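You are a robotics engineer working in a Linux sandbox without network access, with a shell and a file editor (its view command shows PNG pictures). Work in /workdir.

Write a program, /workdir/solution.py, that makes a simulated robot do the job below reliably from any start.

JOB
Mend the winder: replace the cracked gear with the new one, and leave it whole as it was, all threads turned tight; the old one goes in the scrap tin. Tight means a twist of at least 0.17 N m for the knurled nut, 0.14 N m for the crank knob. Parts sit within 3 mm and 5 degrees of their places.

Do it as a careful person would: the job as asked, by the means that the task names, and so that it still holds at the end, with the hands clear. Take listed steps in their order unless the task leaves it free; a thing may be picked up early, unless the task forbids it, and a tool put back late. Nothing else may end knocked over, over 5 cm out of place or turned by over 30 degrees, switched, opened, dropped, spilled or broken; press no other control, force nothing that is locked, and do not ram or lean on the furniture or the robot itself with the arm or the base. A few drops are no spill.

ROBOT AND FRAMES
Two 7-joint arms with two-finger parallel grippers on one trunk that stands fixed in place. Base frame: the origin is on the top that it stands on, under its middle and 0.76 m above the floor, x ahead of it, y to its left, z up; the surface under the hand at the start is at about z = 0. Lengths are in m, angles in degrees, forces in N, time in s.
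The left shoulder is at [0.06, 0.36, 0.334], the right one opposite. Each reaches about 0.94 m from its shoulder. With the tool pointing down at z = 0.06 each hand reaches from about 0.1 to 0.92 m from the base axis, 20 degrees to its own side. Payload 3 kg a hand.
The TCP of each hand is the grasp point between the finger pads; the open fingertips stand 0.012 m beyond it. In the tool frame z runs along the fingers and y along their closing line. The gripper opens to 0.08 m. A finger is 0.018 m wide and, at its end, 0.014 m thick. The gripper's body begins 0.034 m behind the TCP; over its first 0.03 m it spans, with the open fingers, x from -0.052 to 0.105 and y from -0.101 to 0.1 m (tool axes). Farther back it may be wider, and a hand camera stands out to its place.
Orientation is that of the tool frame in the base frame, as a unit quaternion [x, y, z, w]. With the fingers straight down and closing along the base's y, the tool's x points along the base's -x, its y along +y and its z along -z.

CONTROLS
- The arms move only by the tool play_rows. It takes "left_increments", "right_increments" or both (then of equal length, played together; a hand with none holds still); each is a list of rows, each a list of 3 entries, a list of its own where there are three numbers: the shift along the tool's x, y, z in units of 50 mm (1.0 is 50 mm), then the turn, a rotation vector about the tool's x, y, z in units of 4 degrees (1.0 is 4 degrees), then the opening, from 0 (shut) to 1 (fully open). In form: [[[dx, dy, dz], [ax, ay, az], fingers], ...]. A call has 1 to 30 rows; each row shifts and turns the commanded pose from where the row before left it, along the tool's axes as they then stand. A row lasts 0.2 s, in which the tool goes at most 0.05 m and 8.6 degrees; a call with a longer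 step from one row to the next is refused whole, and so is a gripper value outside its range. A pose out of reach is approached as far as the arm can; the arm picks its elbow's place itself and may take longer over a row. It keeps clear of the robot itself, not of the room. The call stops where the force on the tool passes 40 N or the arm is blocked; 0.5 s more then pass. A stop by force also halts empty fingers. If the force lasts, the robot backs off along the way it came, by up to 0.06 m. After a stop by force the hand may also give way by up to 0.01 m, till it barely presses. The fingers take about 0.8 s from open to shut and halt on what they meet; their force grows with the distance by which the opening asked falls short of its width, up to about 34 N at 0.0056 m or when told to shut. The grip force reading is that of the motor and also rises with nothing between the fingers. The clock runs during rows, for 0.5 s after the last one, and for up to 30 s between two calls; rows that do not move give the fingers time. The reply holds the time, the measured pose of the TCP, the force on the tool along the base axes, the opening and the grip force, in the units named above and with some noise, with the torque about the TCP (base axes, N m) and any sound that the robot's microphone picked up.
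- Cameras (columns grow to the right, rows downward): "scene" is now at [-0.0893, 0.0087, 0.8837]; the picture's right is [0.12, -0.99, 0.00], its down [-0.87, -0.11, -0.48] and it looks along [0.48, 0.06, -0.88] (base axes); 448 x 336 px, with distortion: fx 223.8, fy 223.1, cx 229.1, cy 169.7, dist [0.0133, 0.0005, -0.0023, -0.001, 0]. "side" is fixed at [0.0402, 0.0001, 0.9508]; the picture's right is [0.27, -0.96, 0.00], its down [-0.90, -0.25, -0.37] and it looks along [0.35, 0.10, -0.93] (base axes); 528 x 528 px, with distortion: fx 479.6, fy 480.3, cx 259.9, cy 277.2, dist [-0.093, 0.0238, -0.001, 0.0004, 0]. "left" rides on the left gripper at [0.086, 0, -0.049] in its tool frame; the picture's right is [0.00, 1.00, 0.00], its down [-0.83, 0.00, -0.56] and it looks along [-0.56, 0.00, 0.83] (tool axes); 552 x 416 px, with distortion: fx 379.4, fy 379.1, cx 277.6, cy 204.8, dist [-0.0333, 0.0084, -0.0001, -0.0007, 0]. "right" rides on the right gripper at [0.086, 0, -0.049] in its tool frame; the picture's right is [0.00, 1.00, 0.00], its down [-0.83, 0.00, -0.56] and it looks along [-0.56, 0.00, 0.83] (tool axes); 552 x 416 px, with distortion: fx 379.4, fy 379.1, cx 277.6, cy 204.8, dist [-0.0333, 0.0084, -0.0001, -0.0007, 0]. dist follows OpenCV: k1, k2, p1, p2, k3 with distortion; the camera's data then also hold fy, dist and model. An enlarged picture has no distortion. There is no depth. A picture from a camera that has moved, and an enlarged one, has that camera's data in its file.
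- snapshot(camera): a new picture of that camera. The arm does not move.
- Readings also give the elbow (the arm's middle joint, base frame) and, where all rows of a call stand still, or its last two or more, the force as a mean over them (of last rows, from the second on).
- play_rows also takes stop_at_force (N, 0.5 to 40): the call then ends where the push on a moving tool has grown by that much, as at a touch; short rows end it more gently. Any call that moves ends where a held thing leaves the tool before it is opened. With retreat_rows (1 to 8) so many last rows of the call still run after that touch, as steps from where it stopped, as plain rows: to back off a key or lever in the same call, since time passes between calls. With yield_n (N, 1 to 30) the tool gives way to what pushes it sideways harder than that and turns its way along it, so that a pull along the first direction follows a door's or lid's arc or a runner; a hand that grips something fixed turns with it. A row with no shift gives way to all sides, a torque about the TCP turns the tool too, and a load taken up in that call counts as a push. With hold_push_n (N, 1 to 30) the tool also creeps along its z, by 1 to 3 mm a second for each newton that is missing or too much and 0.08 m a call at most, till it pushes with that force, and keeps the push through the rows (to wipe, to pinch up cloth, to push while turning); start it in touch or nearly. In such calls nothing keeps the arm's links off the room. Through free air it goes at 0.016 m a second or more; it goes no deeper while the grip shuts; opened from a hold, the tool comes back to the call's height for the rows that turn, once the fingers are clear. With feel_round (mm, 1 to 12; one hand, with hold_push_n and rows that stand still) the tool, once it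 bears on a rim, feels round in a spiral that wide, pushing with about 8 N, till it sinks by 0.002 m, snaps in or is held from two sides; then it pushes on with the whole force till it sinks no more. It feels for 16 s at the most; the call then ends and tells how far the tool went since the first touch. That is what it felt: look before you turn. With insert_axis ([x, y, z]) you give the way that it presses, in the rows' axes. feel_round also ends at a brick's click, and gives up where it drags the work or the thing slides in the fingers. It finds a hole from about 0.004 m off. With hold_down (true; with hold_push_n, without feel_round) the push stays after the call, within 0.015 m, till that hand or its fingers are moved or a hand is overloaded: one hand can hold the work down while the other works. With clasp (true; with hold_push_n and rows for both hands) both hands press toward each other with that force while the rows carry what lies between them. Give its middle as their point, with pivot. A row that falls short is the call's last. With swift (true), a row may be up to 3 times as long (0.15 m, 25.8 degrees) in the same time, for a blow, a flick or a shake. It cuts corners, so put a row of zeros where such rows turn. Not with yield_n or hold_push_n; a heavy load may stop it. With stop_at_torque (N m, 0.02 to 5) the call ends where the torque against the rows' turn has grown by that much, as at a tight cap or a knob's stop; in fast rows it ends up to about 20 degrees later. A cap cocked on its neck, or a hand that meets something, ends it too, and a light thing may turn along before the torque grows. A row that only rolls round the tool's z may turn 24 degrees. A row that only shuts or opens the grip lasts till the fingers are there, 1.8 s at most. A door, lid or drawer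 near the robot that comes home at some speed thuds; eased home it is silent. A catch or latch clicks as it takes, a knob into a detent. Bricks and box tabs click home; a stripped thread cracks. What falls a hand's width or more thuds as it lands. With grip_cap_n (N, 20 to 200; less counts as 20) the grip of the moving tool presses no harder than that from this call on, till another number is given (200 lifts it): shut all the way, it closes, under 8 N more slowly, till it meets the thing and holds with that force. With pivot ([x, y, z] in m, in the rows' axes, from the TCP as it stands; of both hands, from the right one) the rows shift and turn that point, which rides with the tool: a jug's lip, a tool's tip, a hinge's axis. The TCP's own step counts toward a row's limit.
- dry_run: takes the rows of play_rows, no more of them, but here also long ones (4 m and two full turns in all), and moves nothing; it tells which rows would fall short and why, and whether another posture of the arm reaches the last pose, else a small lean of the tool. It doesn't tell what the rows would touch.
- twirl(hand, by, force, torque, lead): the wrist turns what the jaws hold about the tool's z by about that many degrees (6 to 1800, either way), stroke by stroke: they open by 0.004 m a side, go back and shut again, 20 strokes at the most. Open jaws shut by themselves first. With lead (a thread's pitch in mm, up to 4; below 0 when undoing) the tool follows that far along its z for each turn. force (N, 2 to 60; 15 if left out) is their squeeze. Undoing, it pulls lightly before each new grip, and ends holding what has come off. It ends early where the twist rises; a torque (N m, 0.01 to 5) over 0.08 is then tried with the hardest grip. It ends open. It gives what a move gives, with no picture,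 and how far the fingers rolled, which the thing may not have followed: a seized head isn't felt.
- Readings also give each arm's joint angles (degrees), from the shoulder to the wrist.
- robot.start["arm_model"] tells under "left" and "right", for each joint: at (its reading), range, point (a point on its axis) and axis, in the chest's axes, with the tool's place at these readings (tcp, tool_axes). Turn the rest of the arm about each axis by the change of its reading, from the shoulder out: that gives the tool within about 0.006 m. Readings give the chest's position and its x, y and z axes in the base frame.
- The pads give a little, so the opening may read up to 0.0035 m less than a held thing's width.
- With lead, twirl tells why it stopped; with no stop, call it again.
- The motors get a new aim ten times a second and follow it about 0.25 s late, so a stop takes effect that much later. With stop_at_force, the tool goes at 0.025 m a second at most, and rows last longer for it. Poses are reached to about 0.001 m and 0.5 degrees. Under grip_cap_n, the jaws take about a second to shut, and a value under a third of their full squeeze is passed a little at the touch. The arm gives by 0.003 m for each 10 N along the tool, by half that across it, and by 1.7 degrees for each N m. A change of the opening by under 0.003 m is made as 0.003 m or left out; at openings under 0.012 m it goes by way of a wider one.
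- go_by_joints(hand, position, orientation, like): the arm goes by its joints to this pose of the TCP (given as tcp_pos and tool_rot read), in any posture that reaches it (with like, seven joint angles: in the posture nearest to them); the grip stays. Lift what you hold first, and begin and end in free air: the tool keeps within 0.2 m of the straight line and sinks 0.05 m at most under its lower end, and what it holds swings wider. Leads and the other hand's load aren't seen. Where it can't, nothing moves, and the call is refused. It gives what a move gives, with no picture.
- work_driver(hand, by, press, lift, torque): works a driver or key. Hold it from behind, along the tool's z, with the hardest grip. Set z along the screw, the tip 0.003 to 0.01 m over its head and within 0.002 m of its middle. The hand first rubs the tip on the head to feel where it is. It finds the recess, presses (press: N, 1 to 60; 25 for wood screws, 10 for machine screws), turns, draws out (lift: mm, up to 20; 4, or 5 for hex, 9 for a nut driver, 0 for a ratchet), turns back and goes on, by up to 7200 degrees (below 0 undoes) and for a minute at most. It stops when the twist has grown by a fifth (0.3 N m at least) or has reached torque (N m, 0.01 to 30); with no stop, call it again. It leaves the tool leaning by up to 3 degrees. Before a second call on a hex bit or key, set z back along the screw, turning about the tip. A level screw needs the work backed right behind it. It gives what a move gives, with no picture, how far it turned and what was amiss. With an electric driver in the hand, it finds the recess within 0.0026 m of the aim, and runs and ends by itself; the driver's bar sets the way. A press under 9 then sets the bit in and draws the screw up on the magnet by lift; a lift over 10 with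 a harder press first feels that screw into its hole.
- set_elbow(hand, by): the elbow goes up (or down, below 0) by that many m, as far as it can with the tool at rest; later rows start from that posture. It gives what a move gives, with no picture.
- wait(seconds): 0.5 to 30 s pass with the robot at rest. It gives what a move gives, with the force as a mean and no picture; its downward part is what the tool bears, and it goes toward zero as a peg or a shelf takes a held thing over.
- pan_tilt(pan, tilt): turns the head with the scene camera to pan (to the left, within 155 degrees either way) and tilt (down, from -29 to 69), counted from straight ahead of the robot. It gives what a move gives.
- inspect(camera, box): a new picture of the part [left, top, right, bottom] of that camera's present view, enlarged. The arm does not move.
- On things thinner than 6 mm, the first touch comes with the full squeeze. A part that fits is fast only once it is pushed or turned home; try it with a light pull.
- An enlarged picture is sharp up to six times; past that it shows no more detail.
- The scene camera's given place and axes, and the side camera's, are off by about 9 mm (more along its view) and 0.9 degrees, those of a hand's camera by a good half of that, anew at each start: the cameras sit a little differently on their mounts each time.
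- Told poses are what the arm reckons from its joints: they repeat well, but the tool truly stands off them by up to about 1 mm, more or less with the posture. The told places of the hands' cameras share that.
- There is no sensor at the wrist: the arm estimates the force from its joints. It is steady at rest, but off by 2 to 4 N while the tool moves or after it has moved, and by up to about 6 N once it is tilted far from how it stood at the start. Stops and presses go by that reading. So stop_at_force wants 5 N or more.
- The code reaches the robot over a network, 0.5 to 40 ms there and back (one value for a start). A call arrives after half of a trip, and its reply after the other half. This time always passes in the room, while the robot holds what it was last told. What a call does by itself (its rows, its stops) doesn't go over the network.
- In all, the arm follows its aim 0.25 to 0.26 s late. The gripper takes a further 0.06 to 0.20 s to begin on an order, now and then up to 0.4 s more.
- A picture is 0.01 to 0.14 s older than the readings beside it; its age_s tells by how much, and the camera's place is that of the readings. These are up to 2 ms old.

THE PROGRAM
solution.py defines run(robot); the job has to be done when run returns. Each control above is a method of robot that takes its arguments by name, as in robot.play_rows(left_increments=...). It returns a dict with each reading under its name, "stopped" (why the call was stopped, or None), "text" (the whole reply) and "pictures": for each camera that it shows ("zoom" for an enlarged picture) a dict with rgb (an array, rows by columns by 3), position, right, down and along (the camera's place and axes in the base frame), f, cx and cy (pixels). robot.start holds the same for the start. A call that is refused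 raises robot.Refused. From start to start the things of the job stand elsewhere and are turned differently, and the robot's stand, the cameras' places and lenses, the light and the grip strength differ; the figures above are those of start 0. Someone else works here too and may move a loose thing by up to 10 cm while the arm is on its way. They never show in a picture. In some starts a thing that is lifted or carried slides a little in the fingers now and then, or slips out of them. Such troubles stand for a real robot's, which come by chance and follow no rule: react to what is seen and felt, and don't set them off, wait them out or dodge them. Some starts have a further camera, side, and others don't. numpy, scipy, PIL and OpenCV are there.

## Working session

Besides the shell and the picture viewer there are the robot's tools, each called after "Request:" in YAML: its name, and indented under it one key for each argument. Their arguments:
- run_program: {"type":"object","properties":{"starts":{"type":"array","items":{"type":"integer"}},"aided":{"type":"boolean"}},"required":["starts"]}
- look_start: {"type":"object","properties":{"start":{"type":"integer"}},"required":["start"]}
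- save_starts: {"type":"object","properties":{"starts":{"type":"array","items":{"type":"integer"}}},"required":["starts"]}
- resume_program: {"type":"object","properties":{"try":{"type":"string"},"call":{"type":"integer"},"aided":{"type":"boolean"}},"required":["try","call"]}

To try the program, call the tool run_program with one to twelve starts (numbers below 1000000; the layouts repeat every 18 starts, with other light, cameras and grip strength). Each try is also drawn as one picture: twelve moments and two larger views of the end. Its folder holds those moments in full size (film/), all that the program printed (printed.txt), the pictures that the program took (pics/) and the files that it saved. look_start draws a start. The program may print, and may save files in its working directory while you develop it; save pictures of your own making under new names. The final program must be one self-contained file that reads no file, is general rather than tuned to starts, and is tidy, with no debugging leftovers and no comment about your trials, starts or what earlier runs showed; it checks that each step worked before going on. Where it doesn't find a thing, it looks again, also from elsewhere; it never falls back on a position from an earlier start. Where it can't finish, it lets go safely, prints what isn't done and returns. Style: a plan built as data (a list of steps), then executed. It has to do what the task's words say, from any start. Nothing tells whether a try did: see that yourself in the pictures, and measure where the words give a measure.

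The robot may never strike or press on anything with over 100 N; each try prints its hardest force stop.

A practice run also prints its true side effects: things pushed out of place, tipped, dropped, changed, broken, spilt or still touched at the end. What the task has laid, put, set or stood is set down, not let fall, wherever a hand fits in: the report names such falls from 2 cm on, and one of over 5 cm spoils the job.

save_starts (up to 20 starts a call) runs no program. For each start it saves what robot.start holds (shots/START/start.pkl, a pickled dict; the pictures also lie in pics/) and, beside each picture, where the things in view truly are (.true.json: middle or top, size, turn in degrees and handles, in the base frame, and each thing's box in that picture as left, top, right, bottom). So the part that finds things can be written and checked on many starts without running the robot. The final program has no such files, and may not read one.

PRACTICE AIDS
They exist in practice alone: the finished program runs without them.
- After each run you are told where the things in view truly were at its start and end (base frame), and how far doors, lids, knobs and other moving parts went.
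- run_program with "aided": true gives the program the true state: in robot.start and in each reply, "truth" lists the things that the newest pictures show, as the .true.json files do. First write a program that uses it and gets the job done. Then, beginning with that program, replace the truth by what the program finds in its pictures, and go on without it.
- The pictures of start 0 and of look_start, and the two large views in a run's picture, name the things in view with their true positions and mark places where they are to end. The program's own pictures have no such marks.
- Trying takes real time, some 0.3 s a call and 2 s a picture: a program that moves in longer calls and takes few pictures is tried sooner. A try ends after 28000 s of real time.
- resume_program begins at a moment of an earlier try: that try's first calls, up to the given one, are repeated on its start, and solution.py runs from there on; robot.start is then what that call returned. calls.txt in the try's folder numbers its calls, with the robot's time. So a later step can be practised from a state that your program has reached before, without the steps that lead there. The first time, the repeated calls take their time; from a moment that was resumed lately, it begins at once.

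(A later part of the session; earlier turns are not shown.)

```bash
cd /workdir && wc -l src/* && cat dev/build.sh && cat src/10_geometry* src/20_shapes*
```

```text
  259 src/10_geometry.py
  121 src/20_shapes.py
  337 src/30_vision.py
  126 src/40_arm.py
   83 src/50_bench.py
  520 src/60_hand.py
  368 src/70_steps.py
 1814 total
#!/bin/bash
# build.sh [stop-step] [resume-state] [extra.py]  (no args: dev build of the whole plan; "final": no hooks)
cd /workdir
cat src/[1-9]*.py > solution.py
if [ "$1" != final ]; then cat dev/hooks.py >> solution.py; echo "STOP=${1:-99}; RESUME='${2:+/workdir/$2}'" >> solution.py; [ -n "$3" ] && cat $3 >> solution.py; fi
python3 -c "import ast;ast.parse(open('solution.py').read())" && wc -l solution.py
"""Mend the wool winder: take it apart, change the cracked gear and build it up again.

The right hand does the work. Every part is found by fitting the edges of its shape to pictures
from the hand's camera, whose mount is first calibrated on the winder itself. Shapes are given in
millimetres; all else is in metres, degrees and newtons.
"""
from contextlib import suppress
from dataclasses import dataclass, replace
from itertools import product

import cv2
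import numpy as np
from scipy.optimize import least_squares
from scipy.spatial.transform import Rotation

MM = 0.001
UP = np.array([0.0, 0.0, 1.0])


class Trouble(Exception):
    """A step did not go as it should."""


class OutOfReach(Trouble):
    """The arm cannot get to where it is wanted."""


# ---------------------------------------------------------------- frames

def frame(x=0.0, y=0.0, z=0.0, yaw=0.0):
    pose = np.eye(4)
    pose[:3, :3] = Rotation.from_euler("z", yaw, degrees=True).as_matrix()
    pose[:3, 3] = x, y, z
    return pose


def moved(pose, points):
    return np.asarray(points) @ pose[:3, :3].T + pose[:3, 3]


def nudged(pose, change, about=(0.0, 0.0, 0.0)):
    """The pose shifted by change[:3] and turned by change[3:] (degrees) about a point, in its own axes."""
    step = np.eye(4)
    step[:3, :3] = Rotation.from_rotvec(change[3:], degrees=True).as_matrix()
    step[:3, 3] = about - step[:3, :3] @ about + change[:3]
    return pose @ step


def turned(pose, turn, about=(0.0, 0.0, 0.0)):
    return nudged(pose, np.r_[0, 0, 0, turn], about)


def inverse(pose):
    return np.linalg.inv(pose)


def place_of(pose):
    return pose[:3, 3].copy()


def yaw_of(pose):
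    return np.degrees(np.arctan2(pose[1, 0], pose[0, 0]))


def lean_of(pose):
    return np.degrees(np.arccos(np.clip(pose[2, 2], -1, 1)))


def wrapped(angle, period=360.0):
    return (angle + period / 2) % period - period / 2


def change_between(one, other):
    """The shift and the turn that nudge one pose onto another."""
    step = inverse(one) @ other
    return step[:3, 3], Rotation.from_matrix(step[:3, :3]).as_rotvec(degrees=True)


def lattice(*axes):
    return np.stack(np.meshgrid(*axes, indexing="ij"), -1).reshape(-1, len(axes))


# ---------------------------------------------------------------- shapes

def polar(radii, angles):
    return np.stack([radii * np.cos(np.radians(angles)), radii * np.sin(np.radians(angles))], -1)


AROUND = polar(1.0, (np.arange(0, 360, 90)[:, None] + np.linspace(0.01, 89.99, 31)).ravel())


class Solid:
    """An upright body: an oblong core, or just an axis, padded by a radius that changes with height.

    levels are (height, radius) from the bottom up. rims are the levels that show as edges, flanks
    tells whether the silhouette does, and a hole has edges but no substance.
    """

    def __init__(self, *levels, core=(0, 0), at=(0, 0), rims=(), flanks=True, hole=False):
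        self.heights, self.radii = np.array(levels, float).T * MM
        self.half, self.at = np.array(core) * MM / 2, np.array(at) * MM
        self.rims, self.flanks, self.hole = [k % len(levels) for k in rims], flanks, hole
        self.rings = [self.ring(height, radius, 0.8 * MM) for height, radius in zip(self.heights, self.radii)]

    def outline(self, radius):
        return np.sign(AROUND) * self.half + AROUND * radius

    def beyond(self, flat):
        """How far level points lie outside the core."""
        over = np.abs(flat) - self.half
        return np.linalg.norm(np.maximum(over, 0), axis=1) + np.minimum(over.max(1), 0)

    def ring(self, height, radius, spacing):
        """Evenly spaced points round the body at one level, and the ring's direction at each."""
        outline = self.outline(radius)
        sides = np.roll(outline, -1, 0) - outline
        lengths = np.linalg.norm(sides, axis=1)
        ends = np.cumsum(lengths)
        count = int(np.clip(ends[-1] / spacing, 16, 300))
        marks = (np.arange(count) + 0.5) / count * ends[-1]
        side = np.searchsorted(ends, marks)
        ways = sides[side] / lengths[side, None]
        points = outline[side] + ways * (marks - ends[side] + lengths[side])[:, None] + self.at
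        return np.c_[points, np.full(count, height)], np.c_[ways, np.zeros(count)]

    def holds(self, points, margin=0.0):
        """Which points lie in the body, grown by margin."""
        flat, height = points[:, :2] - self.at, points[:, 2]
        inside = (height > self.heights[0] - margin) & (height < self.heights[-1] + margin) & (not self.hole)
        inside[inside] = self.beyond(flat[inside]) < np.interp(height[inside], self.heights, self.radii) + margin
        return inside

    def edges(self, eye):
        """Points and directions of the rims, and of the silhouette as seen from eye."""
        found = [self.rings[k] for k in self.rims]
        if not self.flanks:
            return found
        rises, flares = np.r_[0, np.diff(self.heights), 0], np.r_[1, np.diff(self.radii), -1]

        def facing(band, points, outward):
            sight = eye - points
            return (sight[:, :2] * outward).sum(1) * rises[band] > sight[:, 2] * flares[band]

        for k, (points, ways) in enumerate(self.rings):
            outward = ways[:, 1::-1] * [1, -1]
            turns = (facing(k, points, outward) != facing(k + 1, points, outward)) & (k not in self.rims)
            found.append((points[turns], ways[turns]))
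        outlines = [np.c_[self.outline(radius) + self.at, np.full(len(AROUND), height)]
                    for height, radius in zip(self.heights, self.radii)]
        for band, (low, high) in enumerate(zip(outlines, outlines[1:]), 1):
            front = facing(band, low, AROUND)
            for k in np.flatnonzero(front != np.roll(front, 1)):
                rise = high[k] - low[k]
                count = int(np.clip(np.linalg.norm(rise) / (0.8 * MM), 1, 50))
                found.append((low[k] + rise * ((np.arange(count) + 0.5) / count)[:, None],
                              np.tile(rise / np.linalg.norm(rise), (count, 1))))
        return found


class Toothed(Solid):
    """A gear's disc, with a tooth at the given angle."""

    def __init__(self, count, angle):
        radii = (1.75 * count + np.array([-3.9, 0.2, 3.2])) * MM
        spans = np.degrees(np.array([6.1, 4.4, 1.9]) * MM / radii) / 2
        self.angles = (angle + np.arange(count)[:, None] * 360 / count + np.r_[-spans, spans[::-1]]).ravel()
        self.reaches = np.tile(np.r_[radii, radii[::-1]], count)
        super().__init__((0, 0), (10, 0), rims=(0, 1), flanks=False)

    def outline(self, radius):
        return polar(self.reaches, self.angles)

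    def beyond(self, flat):
        angles = np.degrees(np.arctan2(flat[:, 1], flat[:, 0]))
        return np.hypot(*flat.T) - np.interp(angles, self.angles, self.reaches, period=360)


class Placed:
    """A shape set at a pose within a larger shape."""

    def __init__(self, shape, pose):
        self.shape, self.pose = shape, pose

    def holds(self, points, margin=0.0):
        return within([(self.shape, self.pose)], points, margin)

    def edges(self, eye):
        local = moved(inverse(self.pose), eye)
        return [(moved(self.pose, points), ways @ self.pose[:3, :3].T)
                for solid in self.shape for points, ways in solid.edges(local)]


def block(low, high, core, **options):
    return Solid((low, 0), (high, 0), core=core, **options)


def bore(radius, height, at=(0, 0)):
    return Solid((height - 1, radius), (height, radius), at=at, rims=(-1,), flanks=False, hole=True)


def within(scene, points, margin=0.0):
    """Which points lie in any body of a scene, a list of (shape, pose)."""
    inside = np.zeros(len(points), bool)
    for shape, pose in scene:
        local = moved(inverse(pose), points)
        for solid in shape:
            inside |= solid.holds(local, margin)
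    return inside


def cloud(shape):
    """Points on and within the rings of a shape."""
    rings = [points[::3] for solid in shape if not solid.hole for points, _ in solid.rings]
    return np.vstack([ring.mean(0) + (ring - ring.mean(0)) * scale for ring in rings for scale in (1, 0.7, 0.35)])


def middle_of(points):
    return (points.min(0) + points.max(0)) / 2


def radius_of(shape):
    return np.hypot(*cloud(shape)[:, :2].T).max()


def is_round(shape):
    return not any(isinstance(solid, Toothed) or solid.half.any() or solid.at.any() for solid in shape)


def bands(scene):
    """The corner points of convex slices that together make up a scene."""
    return [moved(pose, np.vstack([low[0], high[0]])) for shape, pose in scene for solid in shape
            if not solid.hole for low, high in zip(solid.rings, solid.rings[1:])]


def disc(radius):
    return cv2.getStructuringElement(cv2.MORPH_ELLIPSE, (2 * radius + 1,) * 2)


class Relief:
    """How high a scene stands over each millimetre of the bench, with its bodies grown by margin."""

    CORNER, SIZE = np.array([0.0, -0.7]), np.array([900, 1400])

    def __init__(self, scene, floor, margin):
        heights = np.full(self.SIZE[::-1], floor, np.float32)
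        for band in sorted(bands(scene), key=lambda band: band[:, 2].max()):
            cv2.fillConvexPoly(heights, cv2.convexHull(self.cells(band)), float(band[:, 2].max() + margin))
        self.heights = np.maximum(cv2.dilate(heights, disc(round(margin / MM))), floor)

    def cells(self, points):
        return np.clip(np.rint((points[:, :2] - self.CORNER) / MM), 0, self.SIZE - 1).astype(np.int32)

    def under(self, points):
        column, row = self.cells(points).T
        return self.heights[row, column]

    def depth(self, points):
        """How far the worst of some points lies below the relief."""
        return (self.under(points) - points[:, 2]).max()


# ---------------------------------------------------------------- the things

def stud(height, tip=2.0):
    return [Solid((0, 3), (height - 1.6, 3), (height, tip), rims=(-1,))]


def shafted(teeth):
    return [Toothed(teeth, 0), Solid((10, 10.5), (31.5, 10.5), (32, 10), rims=(-1,)),
            Solid((32, 0.3), (44.8, 0.3), core=(13.4, 13.4), rims=(-1,))]


def fingers(opening):
    return [block(low, high, (width, thick), at=(0, side * (opening / MM + thick) / 2))
            for side in (-1, 1) for low, high, width, thick in ((-8, 12, 18, 14), (-34, -8, 20, 28))]


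STUD_V, CRANK_V, IDLER_V, CONE_V = 132, -50, 21, 64     # places along the winder
HANDLE = 0, -53.3, 36                                   # the thick of the crank's handle

BASE = [Solid((0, 0.1), (0.4, 1.5), (1.5, 2.6), (3, 3), (13, 3), (14.5, 2.6), (15.6, 1.5), (16, 0.1), core=(109, 304)),
        Solid((16, 10), (38, 10), at=(0, -STUD_V), rims=(-1,)), Solid((16, 10), (38, 10), at=(0, STUD_V), rims=(-1,)),
        Solid((16, 2), (122, 2), at=(50, 145)), Solid((122, 2), (142, 2), core=(0, 16), at=(50, 145), flanks=False)]
PLATE = [block(0, 10, (36, 296), rims=(0, 1)), bore(11.3, 10, (0, CRANK_V)), bore(11.3, 10, (0, CONE_V)),
         bore(3.75, 10, (0, -STUD_V)), bore(3.75, 10, (0, STUD_V))]
NUT = [Solid((0, 12.1), (1.2, 12.5), (10.7, 12.5), (11.9, 11.85), rims=(0, -1)), bore(3.35, 0), bore(3.35, 11.9)]
KNOB = [Solid((0, 12.1), (1.2, 12.4), (10.7, 12.4), (11.9, 11.85), (15.8, 10.5), rims=(0, -2, -1)), bore(3.35, 0)]
CRANK = [Solid((0, 16), (12.7, 16), rims=(0, -1)), block(0, 12.7, (15, 15), rims=(0, -1), flanks=False, hole=True),
         Solid((1.9, 0.5), (3.9, 2.5), (9, 2.5), (11, 0.5), core=(10.6, 45), at=(0, -37)),
         Solid((11, 4.9), (30.4, 9.3), (36.3, 10.4), (46.5, 7.5), (48, 5.8), at=HANDLE[:2])]
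CONE = [Solid((0, 14), (15, 14), flanks=False), Solid((15, 40), (18, 40), rims=(-1,)),
        Solid((18, 20.8), (93, 17.2), (95.5, 14.7))]
GEAR = [Toothed(14, 90), Solid((10, 10.2), (19.7, 10.2), (20.5, 9.6), rims=(-1,)), bore(3.4, 0), bore(3.4, 20.5)]
TIN = [Solid((0, 8.6), (3, 11.6), (18.3, 12.4), (20.3, 11.4), core=(76.8, 76.8), hole=True),
       block(0, 3, (88, 88), flanks=False),
       *[block(3, 20, np.where(at, 2, 86), at=at, flanks=False) for at in ((48, 0), (-48, 0), (0, 48), (0, -48))]]
BACKDROP = [block(0, height, (300, 1400), at=(150 + gap, 0)) for gap, height in ((18, 45), (42, 95), (75, 270))]
HAND = [block(-64, -34, (40, 202)), block(-140, -64, (58, 204)), block(-76, -40, (26, 34), at=(-39, 0)),
        block(-80, -62, (44, 30), at=(45, 0)), block(-80, -44, (42, 44), at=(84.5, 0)),
        Solid((-165, 50), (-103, 50), core=(70, 0)), Solid((-270, 75), (-165, 75))]


@dataclass
class Hold:
    """How the hand takes a part: it pinches it at a height (mm).

    yaw and tilt are the hand's while the part is on the winder; a keyed part is taken that way
    wherever it stands. One that has fallen may be taken at other points too, or up to leeway aside.
    """
    height: float
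    yaw: float = 0.0
    tilt: float = 0.0
    keyed: bool = False
    others: tuple = ()
    leeway: float = 6.0


@dataclass
class Thread:
    """The twist that makes a part tight, and the yaws between which the hand has room to turn it."""
    twist: float
    room: tuple = (0, 240)


@dataclass(eq=False)
class Thing:
    """Something on the bench."""
    name: str
    shape: list
    seat: tuple = None          # where it sits on the winder: mm along it, and above its foot
    bearer: str = None          # what it sits on there
    entry: float = 0.0          # how far it goes down on the bearer, in mm
    turn: float = 0.0           # how it is turned on the bearer
    period: float = 360.0       # the turn after which it fits again
    doubt: float = 0.0          # the turn within which it may have to be felt for
    thread: Thread = None
    hold: Hold = None
    spot: tuple = None          # where it waits: mm across and along the winder, and the hand's yaw
    wobble: float = 0.1         # how far it may lean where it stands
    soft: bool = False          # its edges are rounded and faint
    rests: tuple = (0,)         # the angles by which it may lie tipped about its y axis
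    pose: np.ndarray = None
    tints: list = ()            # the colours in which it has been seen
    mounted: bool = True        # it is on the winder
    upset: bool = False         # it is astray, and may lie in any way, at any height
    hemmed_in: bool = False     # it could not be taken where it lies
    missing: bool = False       # it has to be looked for


def things_of_the_job():
    def gear(name, **more):
        return Thing(name, GEAR, (IDLER_V, 16), "idler pin", 21, period=360 / 14, doubt=12,
                     hold=Hold(18.5, 90, others=[(0, 0, 5)]), spot=(-30, -220, 90), rests=(0, 90, 150, 180), **more)

    def nut(side, along, **more):
        return Thing(f"{side} nut", NUT, (along, 48), f"{side} stud", 11, period=1, rests=(0, 90), **more)

    things = [
        Thing("base", BASE, (0, 0)),
        Thing("right stud", stud(21), (-STUD_V, 38)),
        Thing("left stud", stud(21), (STUD_V, 38)),
        Thing("crank pin", stud(11), (CRANK_V, 61)),
        Thing("idler pin", stud(21, 1.5), (IDLER_V, 16)),
        Thing("large gear", shafted(26), (CRANK_V, 16)),
        Thing("small gear", [*shafted(10), bore(3.4, 44.8)], (CONE_V, 16)),
        gear("cracked gear"),
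        gear("new gear", mounted=False),
        Thing("plate", PLATE, (0, 38), "base", 24,
              hold=Hold(6.5, 90, keyed=True, leeway=30), spot=(-103, 0, 90)),
        nut("right", -STUD_V, thread=Thread(0.17), hold=Hold(7.5), spot=(110, -172, 0)),
        nut("left", STUD_V, thread=Thread(0.17, (-40, 70)), hold=Hold(8.2, 15, -12), spot=(130, -20, 0)),
        Thing("crank", CRANK, (CRANK_V, 48.5), "large gear", 24, doubt=6, wobble=3, rests=(0, -87, 87),
              hold=Hold(8.8, 248, keyed=True, others=[HANDLE, (0, -33, 6.5)]), spot=(124, -92, 0)),
        Thing("knob", KNOB, (CRANK_V, 62.4), "crank pin", 10, period=1, rests=(0, 90, 180),
              thread=Thread(0.14), hold=Hold(7), spot=(146, -172, 0)),
        Thing("cone", CONE, (CONE_V, 48.7), "small gear", 13, period=90, doubt=48, rests=(0, 30, 107),
              hold=Hold(71, others=[(0, 0, 84), (0, 0, 50)]), spot=(130, 115, 20)),
        Thing("tin", TIN, period=90, soft=True, mounted=False),
    ]
    return {thing.name: thing for thing in things}
```

```bash
cd /workdir && cat src/30_vision* src/40_arm*
```

```text
# ---------------------------------------------------------------- pictures

EDGE_CONTRAST = 2.5
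SPANS = 1.5, 1.0, 0.6, 0.4      # how far a fit reaches for edges, round by round, in mm


def told_pose(picture):
    pose = frame(*picture["position"])
    pose[:3, :3] = Rotation.from_matrix(np.array([picture["right"], picture["down"], picture["along"]]).T).as_matrix()
    return pose


class View:
    """A picture, taken by a camera that is mounted on a tool or else stands where it is told to.

    The tool's jaws, and the others (a scene), hide what lies behind them.
    """

    def __init__(self, picture, tool=np.eye(4), mount=None, jaws=()):
        self.rgb = np.asarray(picture["rgb"], np.float32)
        self.focal = np.array([picture["f"], picture.get("fy", picture["f"])])
        self.centre = np.array([picture["cx"], picture["cy"]])
        self.lens = np.array(picture.get("dist", np.zeros(5)))
        self.tool, self.jaws, self.others, self.maps = tool, jaws, [], None
        self.pose = told_pose(picture) if mount is None else tool @ mount

    def pixels(self, points, camera=None):
        local = moved(inverse(self.pose if camera is None else camera), points)
        flat = local[..., :2] / np.maximum(local[..., 2:], 0.01)
        if self.lens.any():
            square = np.minimum((flat ** 2).sum(-1, keepdims=True), 4)
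            k1, k2, p1, p2 = self.lens[:4]
            flat = flat * (1 + k1 * square + k2 * square ** 2 + 2 * flat @ [[p2], [p1]]) + square * [p2, p1]
        return flat * self.focal + self.centre

    def shows(self, pixels, border=3):
        return ((pixels >= border) & (pixels < np.array(self.rgb.shape[1::-1]) - border - 1)).all(-1)

    def sharpness(self, point):
        """Pixels to a metre at that point."""
        return self.focal[0] / max(moved(inverse(self.pose), point)[2], 0.02)

    def hidden(self, points, scene):
        ways = place_of(self.pose) - points
        ways /= np.linalg.norm(ways, axis=1, keepdims=True)
        steps = np.r_[0.7, 1.5:12:1.5, 12:190:2.5] * MM
        path = points[:, None] + ways[:, None] * steps[:, None]
        return within(scene, path.reshape(-1, 3), -0.1 * MM).reshape(len(points), len(steps)).any(1)

    def edges(self, shape, pose, most=700, whole=False):
        """The edge points of a shape that this picture should show, and their directions.

        With whole, those that it would show if it were large enough and nothing were in the way.
        """
        eye = moved(inverse(pose), place_of(self.pose))
        points, ways = (np.vstack(each) for each in zip(*[e for solid in shape for e in solid.edges(eye)]))
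        keep = np.flatnonzero(self.shows(self.pixels(moved(pose, points))) | whole)
        keep = keep[np.linspace(0, len(keep) - 1, min(len(keep), most)).astype(int)]
        others = [] if whole else [*self.others, (self.jaws, self.tool)]
        keep = keep[~self.hidden(moved(pose, points[keep]), [(shape, pose), *others])]
        return points[keep], ways[keep]

    def normals(self, pose, points, ways):
        pixels = self.pixels(moved(pose, points))
        along = self.pixels(moved(pose, points + ways * 0.1 * MM)) - pixels
        along /= np.linalg.norm(along, axis=1, keepdims=True) + 1e-9
        return pixels, along[:, ::-1] * [1, -1]

    def colours(self, pixels):
        grid = np.asarray(pixels, np.float32)
        return cv2.remap(self.rgb, grid.reshape(len(grid), -1, 2), None, cv2.INTER_LINEAR,
                         borderMode=cv2.BORDER_REPLICATE).reshape(grid.shape[:-1] + (3,))

    def nearest_edges(self, pixels, normals, span):
        """For each point, how far along its normal the best edge lies (pixels), and its contrast."""
        offsets = np.arange(-np.ceil(span) - 2, np.ceil(span) + 2.1, 0.5)
        line = pixels[:, None] + offsets[:, None] * normals[:, None]
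        beside = normals[:, None, ::-1] * [1, -1]
        profile = np.mean([self.colours(line + k * beside) for k in (-2, -1, 0, 1, 2)], 0)
        profile = (profile[:, :-2] + 2 * profile[:, 1:-1] + profile[:, 2:]) / 4
        slope, offsets = np.linalg.norm(profile[:, 2:] - profile[:, :-2], axis=2), offsets[2:-2]
        before, here, after = slope[:, :-2], slope[:, 1:-1], slope[:, 2:]
        merit = np.sqrt(here) * ((here >= before) & (here > after)) * np.exp(-(offsets[1:-1] / span) ** 2)
        best = np.arange(len(pixels)), merit.argmax(1)
        bend = np.minimum(before[best] - 2 * here[best] + after[best], -1e-6)
        fine = np.clip((before[best] - after[best]) / (2 * bend), -0.5, 0.5)
        return offsets[1:-1][best[1]] + 0.5 * fine, here[best] * (merit[best] > 0)

    def map_edges(self, spread, mask=1):
        """Note how much of an edge there is near each pixel, for eight directions of its normal."""
        smooth = cv2.GaussianBlur(self.rgb, (0, 0), 1.0)
        across, down = (cv2.Sobel(smooth, cv2.CV_32F, *order, scale=1 / 8) for order in ((1, 0), (0, 1)))
        slopes = [np.linalg.norm(across * x + down * y, axis=2)
                  for x, y in polar(1.0, np.arange(8) * 22.5).astype(np.float32)]
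        maps = [np.maximum(slopes[k] - slopes[k - 4], 0) for k in range(8)]
        self.maps = np.stack([cv2.GaussianBlur(each / (each + 4) * mask, (0, 0), max(spread, 1.0)) for each in maps])

    def merits(self, shape, pose, shifts, whole):
        """How well a shape's edges lie on the mapped ones, for each of some shifts of its pose."""
        points, ways = self.edges(shape, pose, 200 if whole else 400, whole)
        if len(points) < 15:
            return np.zeros(len(shifts))
        normals = self.normals(pose, points, ways)[1]
        layer = np.rint(np.degrees(np.arctan2(normals[:, 1], normals[:, 0])) / 22.5).astype(int) % 8
        pixels = self.pixels(moved(pose, points) + shifts[:, None])
        shown = self.shows(pixels, 0)
        column, row = np.moveaxis(np.rint(pixels).astype(int) * shown[..., None], -1, 0)
        return np.where(shown, self.maps[layer, row, column], 0).mean(1)

    def tints(self):
        """The picture's colours, on a scale that heeds hue much more than brightness."""
        logs = np.log(cv2.GaussianBlur(self.rgb, (0, 0), 1.0) + 8)
        return logs - 0.85 * logs.mean(2, keepdims=True)

    def tints_of(self, shape, pose):
        points = moved(pose, cloud(shape))
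        points = points[self.shows(self.pixels(points))]
        points = points[::len(points) // 60 + 1]
        column, row = self.pixels(points[~self.hidden(points, [*self.others, (self.jaws, self.tool)])]).astype(int).T
        return self.tints()[row, column]

    def chances(self, tints):
        """A mask for the edges of a thing with some tints: they are not those of the jaws or the others."""
        mask, own = np.ones(self.rgb.shape[:2], np.float32), self.tints()
        if len(tints):
            likeness = np.mean([np.exp(-((own - tint) ** 2).sum(2) / 0.1 ** 2) for tint in tints], 0)
            mask = cv2.dilate(np.clip(0.25 + 6 * likeness, 0, 1), disc(3))
        for band in bands([(self.jaws, self.tool)]):
            cv2.fillConvexPoly(mask, cv2.convexHull(np.rint(self.pixels(band)).astype(np.int32)), 0)
        for shape, pose in self.others:
            width = round(2 + 0.8 * MM * self.sharpness(place_of(pose)))
            for pixel in np.rint(self.pixels(moved(pose, self.edges(shape, pose, 3000)[0]))).astype(int):
                cv2.circle(mask, pixel.tolist(), width, 0, -1)
        return mask


# ---------------------------------------------------------------- fitting shapes to pictures

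def rank(views, shape, trials, shifts, whole=False):
    """The best of some poses of a shape and their shifts, with its merit."""
    best = trials[0], 0.0
    for trial in trials:
        merits = np.mean([view.merits(shape, trial, shifts, whole) for view in views], 0)
        if merits.max() > best[1]:
            best = frame(*shifts[merits.argmax()]) @ trial, merits.max()
    return best


def best_of(fits, count):
    return sorted(fits, key=lambda fit: -fit[1])[:count]


def capture(view, shape, pose, reach, turns=(0,), ways=np.eye(3)[:2]):
    """Lay a shape roughly on the picture's edges, by a shift within reach along some ways and one of some turns."""
    shifts = lattice(*[np.linspace(-reach, reach, 21)] * len(ways)) @ ways
    view.map_edges(0.06 * reach * view.sharpness(place_of(pose)))
    return rank([view], shape, [pose @ frame(yaw=turn) for turn in turns], shifts)[0]


def turns_within(shape, angle, step):
    """Turns up to angle either way, so close that no point of the shape skips more than step."""
    count = 0 if is_round(shape) else int(np.ceil(np.radians(angle) * radius_of(shape) / step))
    return np.arange(-count, count + 1) * angle / max(count, 1)


class Pairs:
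    """The edge points of a shape, each with the edge that a view shows within span (m) of it."""

    def __init__(self, view, shape, pose, span):
        self.view = view
        self.points, ways = view.edges(shape, pose)
        if not self:
            return
        self.pixels, self.normals = view.normals(pose, self.points, ways)
        self.scale = view.sharpness(moved(pose, self.points.mean(0)))
        self.span = max(span * self.scale, 1.5)
        self.offsets, self.contrast = view.nearest_edges(self.pixels, self.normals, self.span)

    def __bool__(self):
        return len(self.points) >= 15

    def misfit(self, pose, camera=None, give=1):
        across = ((self.view.pixels(moved(pose, self.points), camera) - self.pixels) * self.normals).sum(1)
        errors = (across - self.offsets) / (max(0.3 * self.span, 0.5) * give)
        weights = self.contrast ** 2 / (self.contrast ** 2 + (2 * EDGE_CONTRAST) ** 2)
        return np.sign(errors) * np.sqrt(weights * np.log1p(errors ** 2) / 2)

    def borne_out(self):
        """Which points lie on an edge that stands out from the grain to either side."""
        grain = np.median([self.view.nearest_edges(self.pixels + self.normals * self.scale * aside * MM, self.normals,
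                                                   self.span)[1] for aside in (-3, -2, 2, 3)])
        close = np.abs(self.offsets) < max(0.3 * MM * self.scale, 0.8)
        return close & (self.contrast > max(EDGE_CONTRAST, 2 * grain))


def pair_up(views, shape, pose, span):
    return list(filter(None, (Pairs(view, shape, pose, span * MM) for view in views)))


def support_of(views, shape, pose):
    """The share of a shape's edges that some views bear out."""
    paired = pair_up(views, shape, pose, 0.4)
    return np.concatenate([pairs.borne_out() for pairs in paired]).mean() if paired else 0.0


def refine(views, shape, pose, freedom, spans=SPANS):
    """Fit a shape's pose to the edges in some views, and tell its support; freedom is its give in its six ways."""
    def errors(change):
        return np.concatenate([change, *(pairs.misfit(nudged(pose, change * freedom)) for pairs in paired)])

    change = np.zeros(6)
    for span in spans:
        paired = pair_up(views, shape, nudged(pose, change * freedom), span)
        change = least_squares(errors, change, x_scale="jac", max_nfev=15).x
    pose = nudged(pose, change * freedom)
    return pose, support_of(views, shape, pose)


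def freedom_of(shape, level=0.02, upright=0.00005, lean=0.05):
    return np.array([level, level, upright, lean, lean, 0.01 if is_round(shape) else 20])


def stride_for(shape):
    """The step in which a picture is searched for a shape."""
    return np.clip(radius_of(shape) / 9, 0.002, 0.007)


def attitudes(thing, tip):
    """The poses of a thing that lies tipped on level ground, turned every way, with its middle over the origin."""
    pose = turned(np.eye(4), (0, tip, 0))
    points = moved(pose, cloud(thing.shape))
    middle = middle_of(points)
    pose = frame(-middle[0], -middle[1], -points[:, 2].min()) @ pose
    period = 360 if tip % 180 else 1 if is_round(thing.shape) else thing.period
    arc = np.radians(period) * np.hypot(*(points - middle)[:, :2].T).max()
    count = int(np.ceil(arc / (1.5 * stride_for(thing.shape))))
    return [frame(yaw=yaw) @ pose for yaw in np.arange(count) * period / count]


def scan(views, thing, area, ground):
    """Rough poses of a thing within an area (a pose and half sizes), with their merits.

    ground gives the height on which it would lie at some points; the area's third size counts from there.
    """
    (middle, half), step = area, stride_for(thing.shape)
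    for view in views:
        view.map_edges(0.6 * step * view.sharpness(place_of(middle)), view.chances(thing.tints))
    rests = [attitudes(thing, tip) for tip in (thing.rests if thing.upset else (0,))]
    lines = [np.arange(-each, each + step / 2, step) for each in half[:2]]
    found = []
    for tile in product(*[np.array_split(line, len(line) // 22 + 1) for line in lines]):
        places = moved(middle, lattice(*tile, [0]))
        places[:, 2] = ground(places)
        places = np.vstack([places + UP * height for height in np.arange(-half[2], half[2] + step, 2 * step)])
        centre = places.mean(0)
        if views[0].shows(views[0].pixels(places)).any():
            found += [rank(views, thing.shape, [frame(*centre) @ pose for pose in poses], places - centre, True)
                      for poses in rests]
    return found


def polish(views, thing, poses):
    """The best fit, in all six ways, that can be reached from some rough poses by ever finer trials."""
    shape, points, masks = thing.shape, cloud(thing.shape), [view.chances(thing.tints) for view in views]
    middle, step = middle_of(points), 1.5 * stride_for(shape)
    levers = np.sqrt(((points - middle) ** 2 @ (1 - np.eye(3))).max(0))
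    swings = lattice([-1, 0, 1], [-1, 0, 1], [0] if is_round(shape) else [-1, 0, 1]) * np.degrees(1.5 / levers)
    shifts = lattice(*[np.linspace(-1.5, 1.5, 5)] * 3)
    while step > 0.0007:
        for view, mask in zip(views, masks):
            view.map_edges(0.4 * step * view.sharpness(place_of(poses[0])), mask)
        poses = [rank(views, shape, [turned(pose, swing * step, middle) for swing in swings], shifts * step, True)[0]
                 for pose in poses]
        step *= 0.7
    return best_of([refine(views, shape, pose, freedom_of(shape, upright=0.02, lean=20)) for pose in poses], 1)[0]


CALIBRATION_FREEDOM = np.array([[0.02, 0.02, 0.002, 0.1, 0.1, 5], [0.005, 0.005, 0.005, 0.6, 0.6, 0.6]])


def calibrate(views, mount, shape, pose, reach):
    """A camera's true mount, with the pose and the support of one shape that all its views show."""
    guesses = [refine([view], shape, capture(view, shape, pose, reach, (-1.5, 0, 1.5)),
                      np.array([0.02, 0.02, 0.01, 0.5, 0.5, 5]))[0] for view in views]

    def mended(change):
        return map(nudged, (pose, mount), change.reshape(2, 6) * CALIBRATION_FREEDOM)

    def errors(change):
        trial, camera = mended(change)
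        return np.concatenate([change, *(pairs.misfit(trial, pairs.view.tool @ camera, give) for pairs in paired)])

    change = np.zeros(12)
    for span, give in ((0.8, 12), (1.2, 1), (0.8, 1), (0.5, 1), (0.4, 1)):
        paired = [pairs for view, guess in zip(views, guesses) for pairs in pair_up([view], shape, guess, span)]
        change = least_squares(errors, change, x_scale="jac", max_nfev=25).x
        guess, camera = mended(change)
        guesses = [guess] * len(views)
        for view in views:
            view.pose = view.tool @ camera
    return camera, guess, support_of(views, shape, guess)


def find_mat(view):
    """The blue mat's pose and half sizes, and the pose of the largest thing on it; None if they don't show."""
    cell, corner = 0.002, np.array([0.0, -0.7])
    grid = lattice(np.arange(450), np.arange(700)).reshape(450, 700, 2) * cell + corner
    pixels = view.pixels(np.dstack([grid, np.full(grid.shape[:2], 0.01)]))
    red, _, blue = np.moveaxis(cv2.GaussianBlur(view.colours(pixels), (0, 0), 1.5) + 1, -1, 0)
    blueness = blue / red * view.shows(pixels)

    def largest(mask):
        cleaned = cv2.morphologyEx(mask.astype(np.uint8), cv2.MORPH_OPEN, disc(5))
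        count, labels, stats, _ = cv2.connectedComponentsWithStats(cleaned)
        return labels == (1 + stats[1:, cv2.CC_STAT_AREA].argmax() if count > 1 else -1)

    def oblong(mask):
        corners = cv2.boxPoints(cv2.minAreaRect(np.argwhere(mask).astype(np.float32))) * cell + corner
        short, long = sorted(np.diff(corners[:3], axis=0), key=np.linalg.norm)
        yaw = wrapped(np.degrees(np.arctan2(short[1], short[0])), 180)
        return frame(*corners.mean(0), 0.0, yaw), np.linalg.norm([short, long], axis=1) / 2

    def filled(mask):
        outlines = cv2.findContours(mask.astype(np.uint8), cv2.RETR_EXTERNAL, cv2.CHAIN_APPROX_SIMPLE)[0]
        return cv2.fillPoly(np.zeros(mask.shape, np.uint8), outlines, 1) > 0

    def merit(mask):
        area = filled(mask).sum() * cell ** 2
        return area * (area / np.prod(2 * oblong(mask)[1])) ** 6 if mask.any() else 0.0

    mat = max((largest(blueness > level) for level in np.arange(1.15, 2.0, 0.07)), key=merit)
    if merit(mat) < 0.05:
        return None
    island = largest(filled(mat) & ~mat)
    return (*oblong(mat), oblong(island)[0]) if island.sum() * cell ** 2 > 0.02 else None


# ---------------------------------------------------------------- the arm

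PINCH = 0.007                                 # parts are pinched this far beyond the TCP
FINGERTIP = 0.005                             # and the fingers end this far beyond that
BRISK, GENTLE, CREEP = 0.024, 0.005, 0.002    # m a row
SWING, SPIN = 7.5, 23.0                       # degrees a row
YAWS = -40, 255                               # what the wrist allows
TILTS = -28, 50                               # what the hand allows, close to the mat
LIGHT_GRIP, FIRM_GRIP, FULL_GRIP = 20, 35, 200


def tool_at(stance):
    """The tool's pose at a stance: the pinch point, the yaw, and the tilt about the closing line."""
    return turned(frame(*stance[:4]), (0, 180 + stance[4], 0)) @ frame(z=-PINCH)


def wrist_yaw(yaw):
    return np.mean(YAWS) + wrapped(yaw - np.mean(YAWS))


def stance_of(tool):
    yaw = wrist_yaw(np.degrees(np.arctan2(-tool[0, 1], tool[1, 1])))
    along = moved(frame(yaw=-yaw), tool[:3, 2])
    return np.r_[moved(tool, (0, 0, PINCH)), yaw, np.degrees(np.arctan2(-along[0], -along[2]))]


def raised(stance, height):
    return stance + [0, 0, height, 0, 0]


def at_height(stance, height):
    return np.r_[stance[:2], height, stance[3:]]


def at_yaw(stance, yaw):
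    return np.r_[stance[:3], yaw, stance[4]]


def between(start, end, pace, turn):
    """Stances from start, which is left out, to end, no more than pace and turn apart."""
    change = end - start
    count = np.ceil(max(np.linalg.norm(change[:3]) / pace, np.linalg.norm(change[3:]) / turn, 1))
    return np.linspace(start, end, int(count) + 1)[1:]


class Arm:
    """One arm. Moves are queued as rows, from the pose that it is aimed at, and then played."""

    def __init__(self, robot, hand):
        self.robot, self.hand, self.reply = robot, hand, robot.start
        self.rows, self.opening = [], 0.08
        self.aim = self.stance = None
        self.rebase()

    def rebase(self):
        self.aim = self.tool
        self.stance = stance_of(self.aim)

    def reading(self, name):
        return np.array(self.reply[f"{self.hand}_{name}"])

    @property
    def tool(self):
        pose = frame(*self.reading("tcp_pos"))
        pose[:3, :3] = Rotation.from_quat(self.reading("tool_rot")).as_matrix()
        return pose

    @property
    def height(self):
        return stance_of(self.tool)[2]

    def row(self, shift, turn):
        return [(shift / 0.05).tolist(), (turn / 4).tolist(), float(self.opening / 0.08)]

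    def move(self, stance, pace=BRISK, turn=SWING):
        for aim in map(tool_at, between(self.stance, stance, pace, turn)):
            shift, swing = change_between(self.aim, aim)
            shift = np.round(shift, 4)        # the arm takes its steps in tenths of a millimetre
            self.rows.append(self.row(shift, swing))
            self.aim = nudged(self.aim, np.r_[shift, swing])
        self.stance = stance
        return self

    def rest(self, count=1):
        self.rows += [self.row(np.zeros(3), np.zeros(3))] * count
        return self

    def grip(self, opening):
        self.opening = min(opening, 0.08)
        return self.rest()

    def play(self, free=True, **options):
        """Play the queued rows and tell whether a touch ended them. In free air, errors mend the aim."""
        rows, self.rows = self.rows, []
        if any(np.linalg.norm(turn) * 4 > 8.5 for _, turn, _ in rows):
            options["swift"] = True
        for first in range(0, len(rows), 30):
            self.reply = self.robot.play_rows(**{f"{self.hand}_increments": rows[first:first + 30]}, **options)
            shift, turn = change_between(self.aim, self.tool)
            if self.reply["stopped"]:
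                break
        if self.reply["stopped"] or np.linalg.norm(shift) > 0.006 or np.linalg.norm(turn) > 2:
            self.rebase()
            if self.reply["stopped"] and "stop_at_force" in options:
                return True
            raise Trouble(self.reply["stopped"] or "the arm fell short")
        if free:
            self.aim = nudged(self.aim, 0.35 * np.r_[shift, turn])
        return False

    def go_like(self, stance, joints):
        """Go to a stance in the posture nearest to some joint angles."""
        goal = tool_at(stance)
        self.reply = self.robot.go_by_joints(hand=self.hand, position=place_of(goal).tolist(), like=joints,
                                             orientation=Rotation.from_matrix(goal[:3, :3]).as_quat().tolist())
        self.rebase()
        if self.reply["stopped"] or np.linalg.norm(self.stance[:3] - stance[:3]) > 0.02:
            raise Trouble(self.reply["stopped"] or "the arm fell short")

    def reaches(self, *stances):
        legs = zip([self.stance, *stances], stances)
        path = [self.aim] + [tool_at(each) for start, end in legs for each in between(start, end, 1.0, 60)]
        rows = [self.row(*change_between(start, end)) for start, end in zip(path, path[1:])]
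        return "every row is in reach" in self.robot.dry_run(**{f"{self.hand}_increments": rows})["text"]
```

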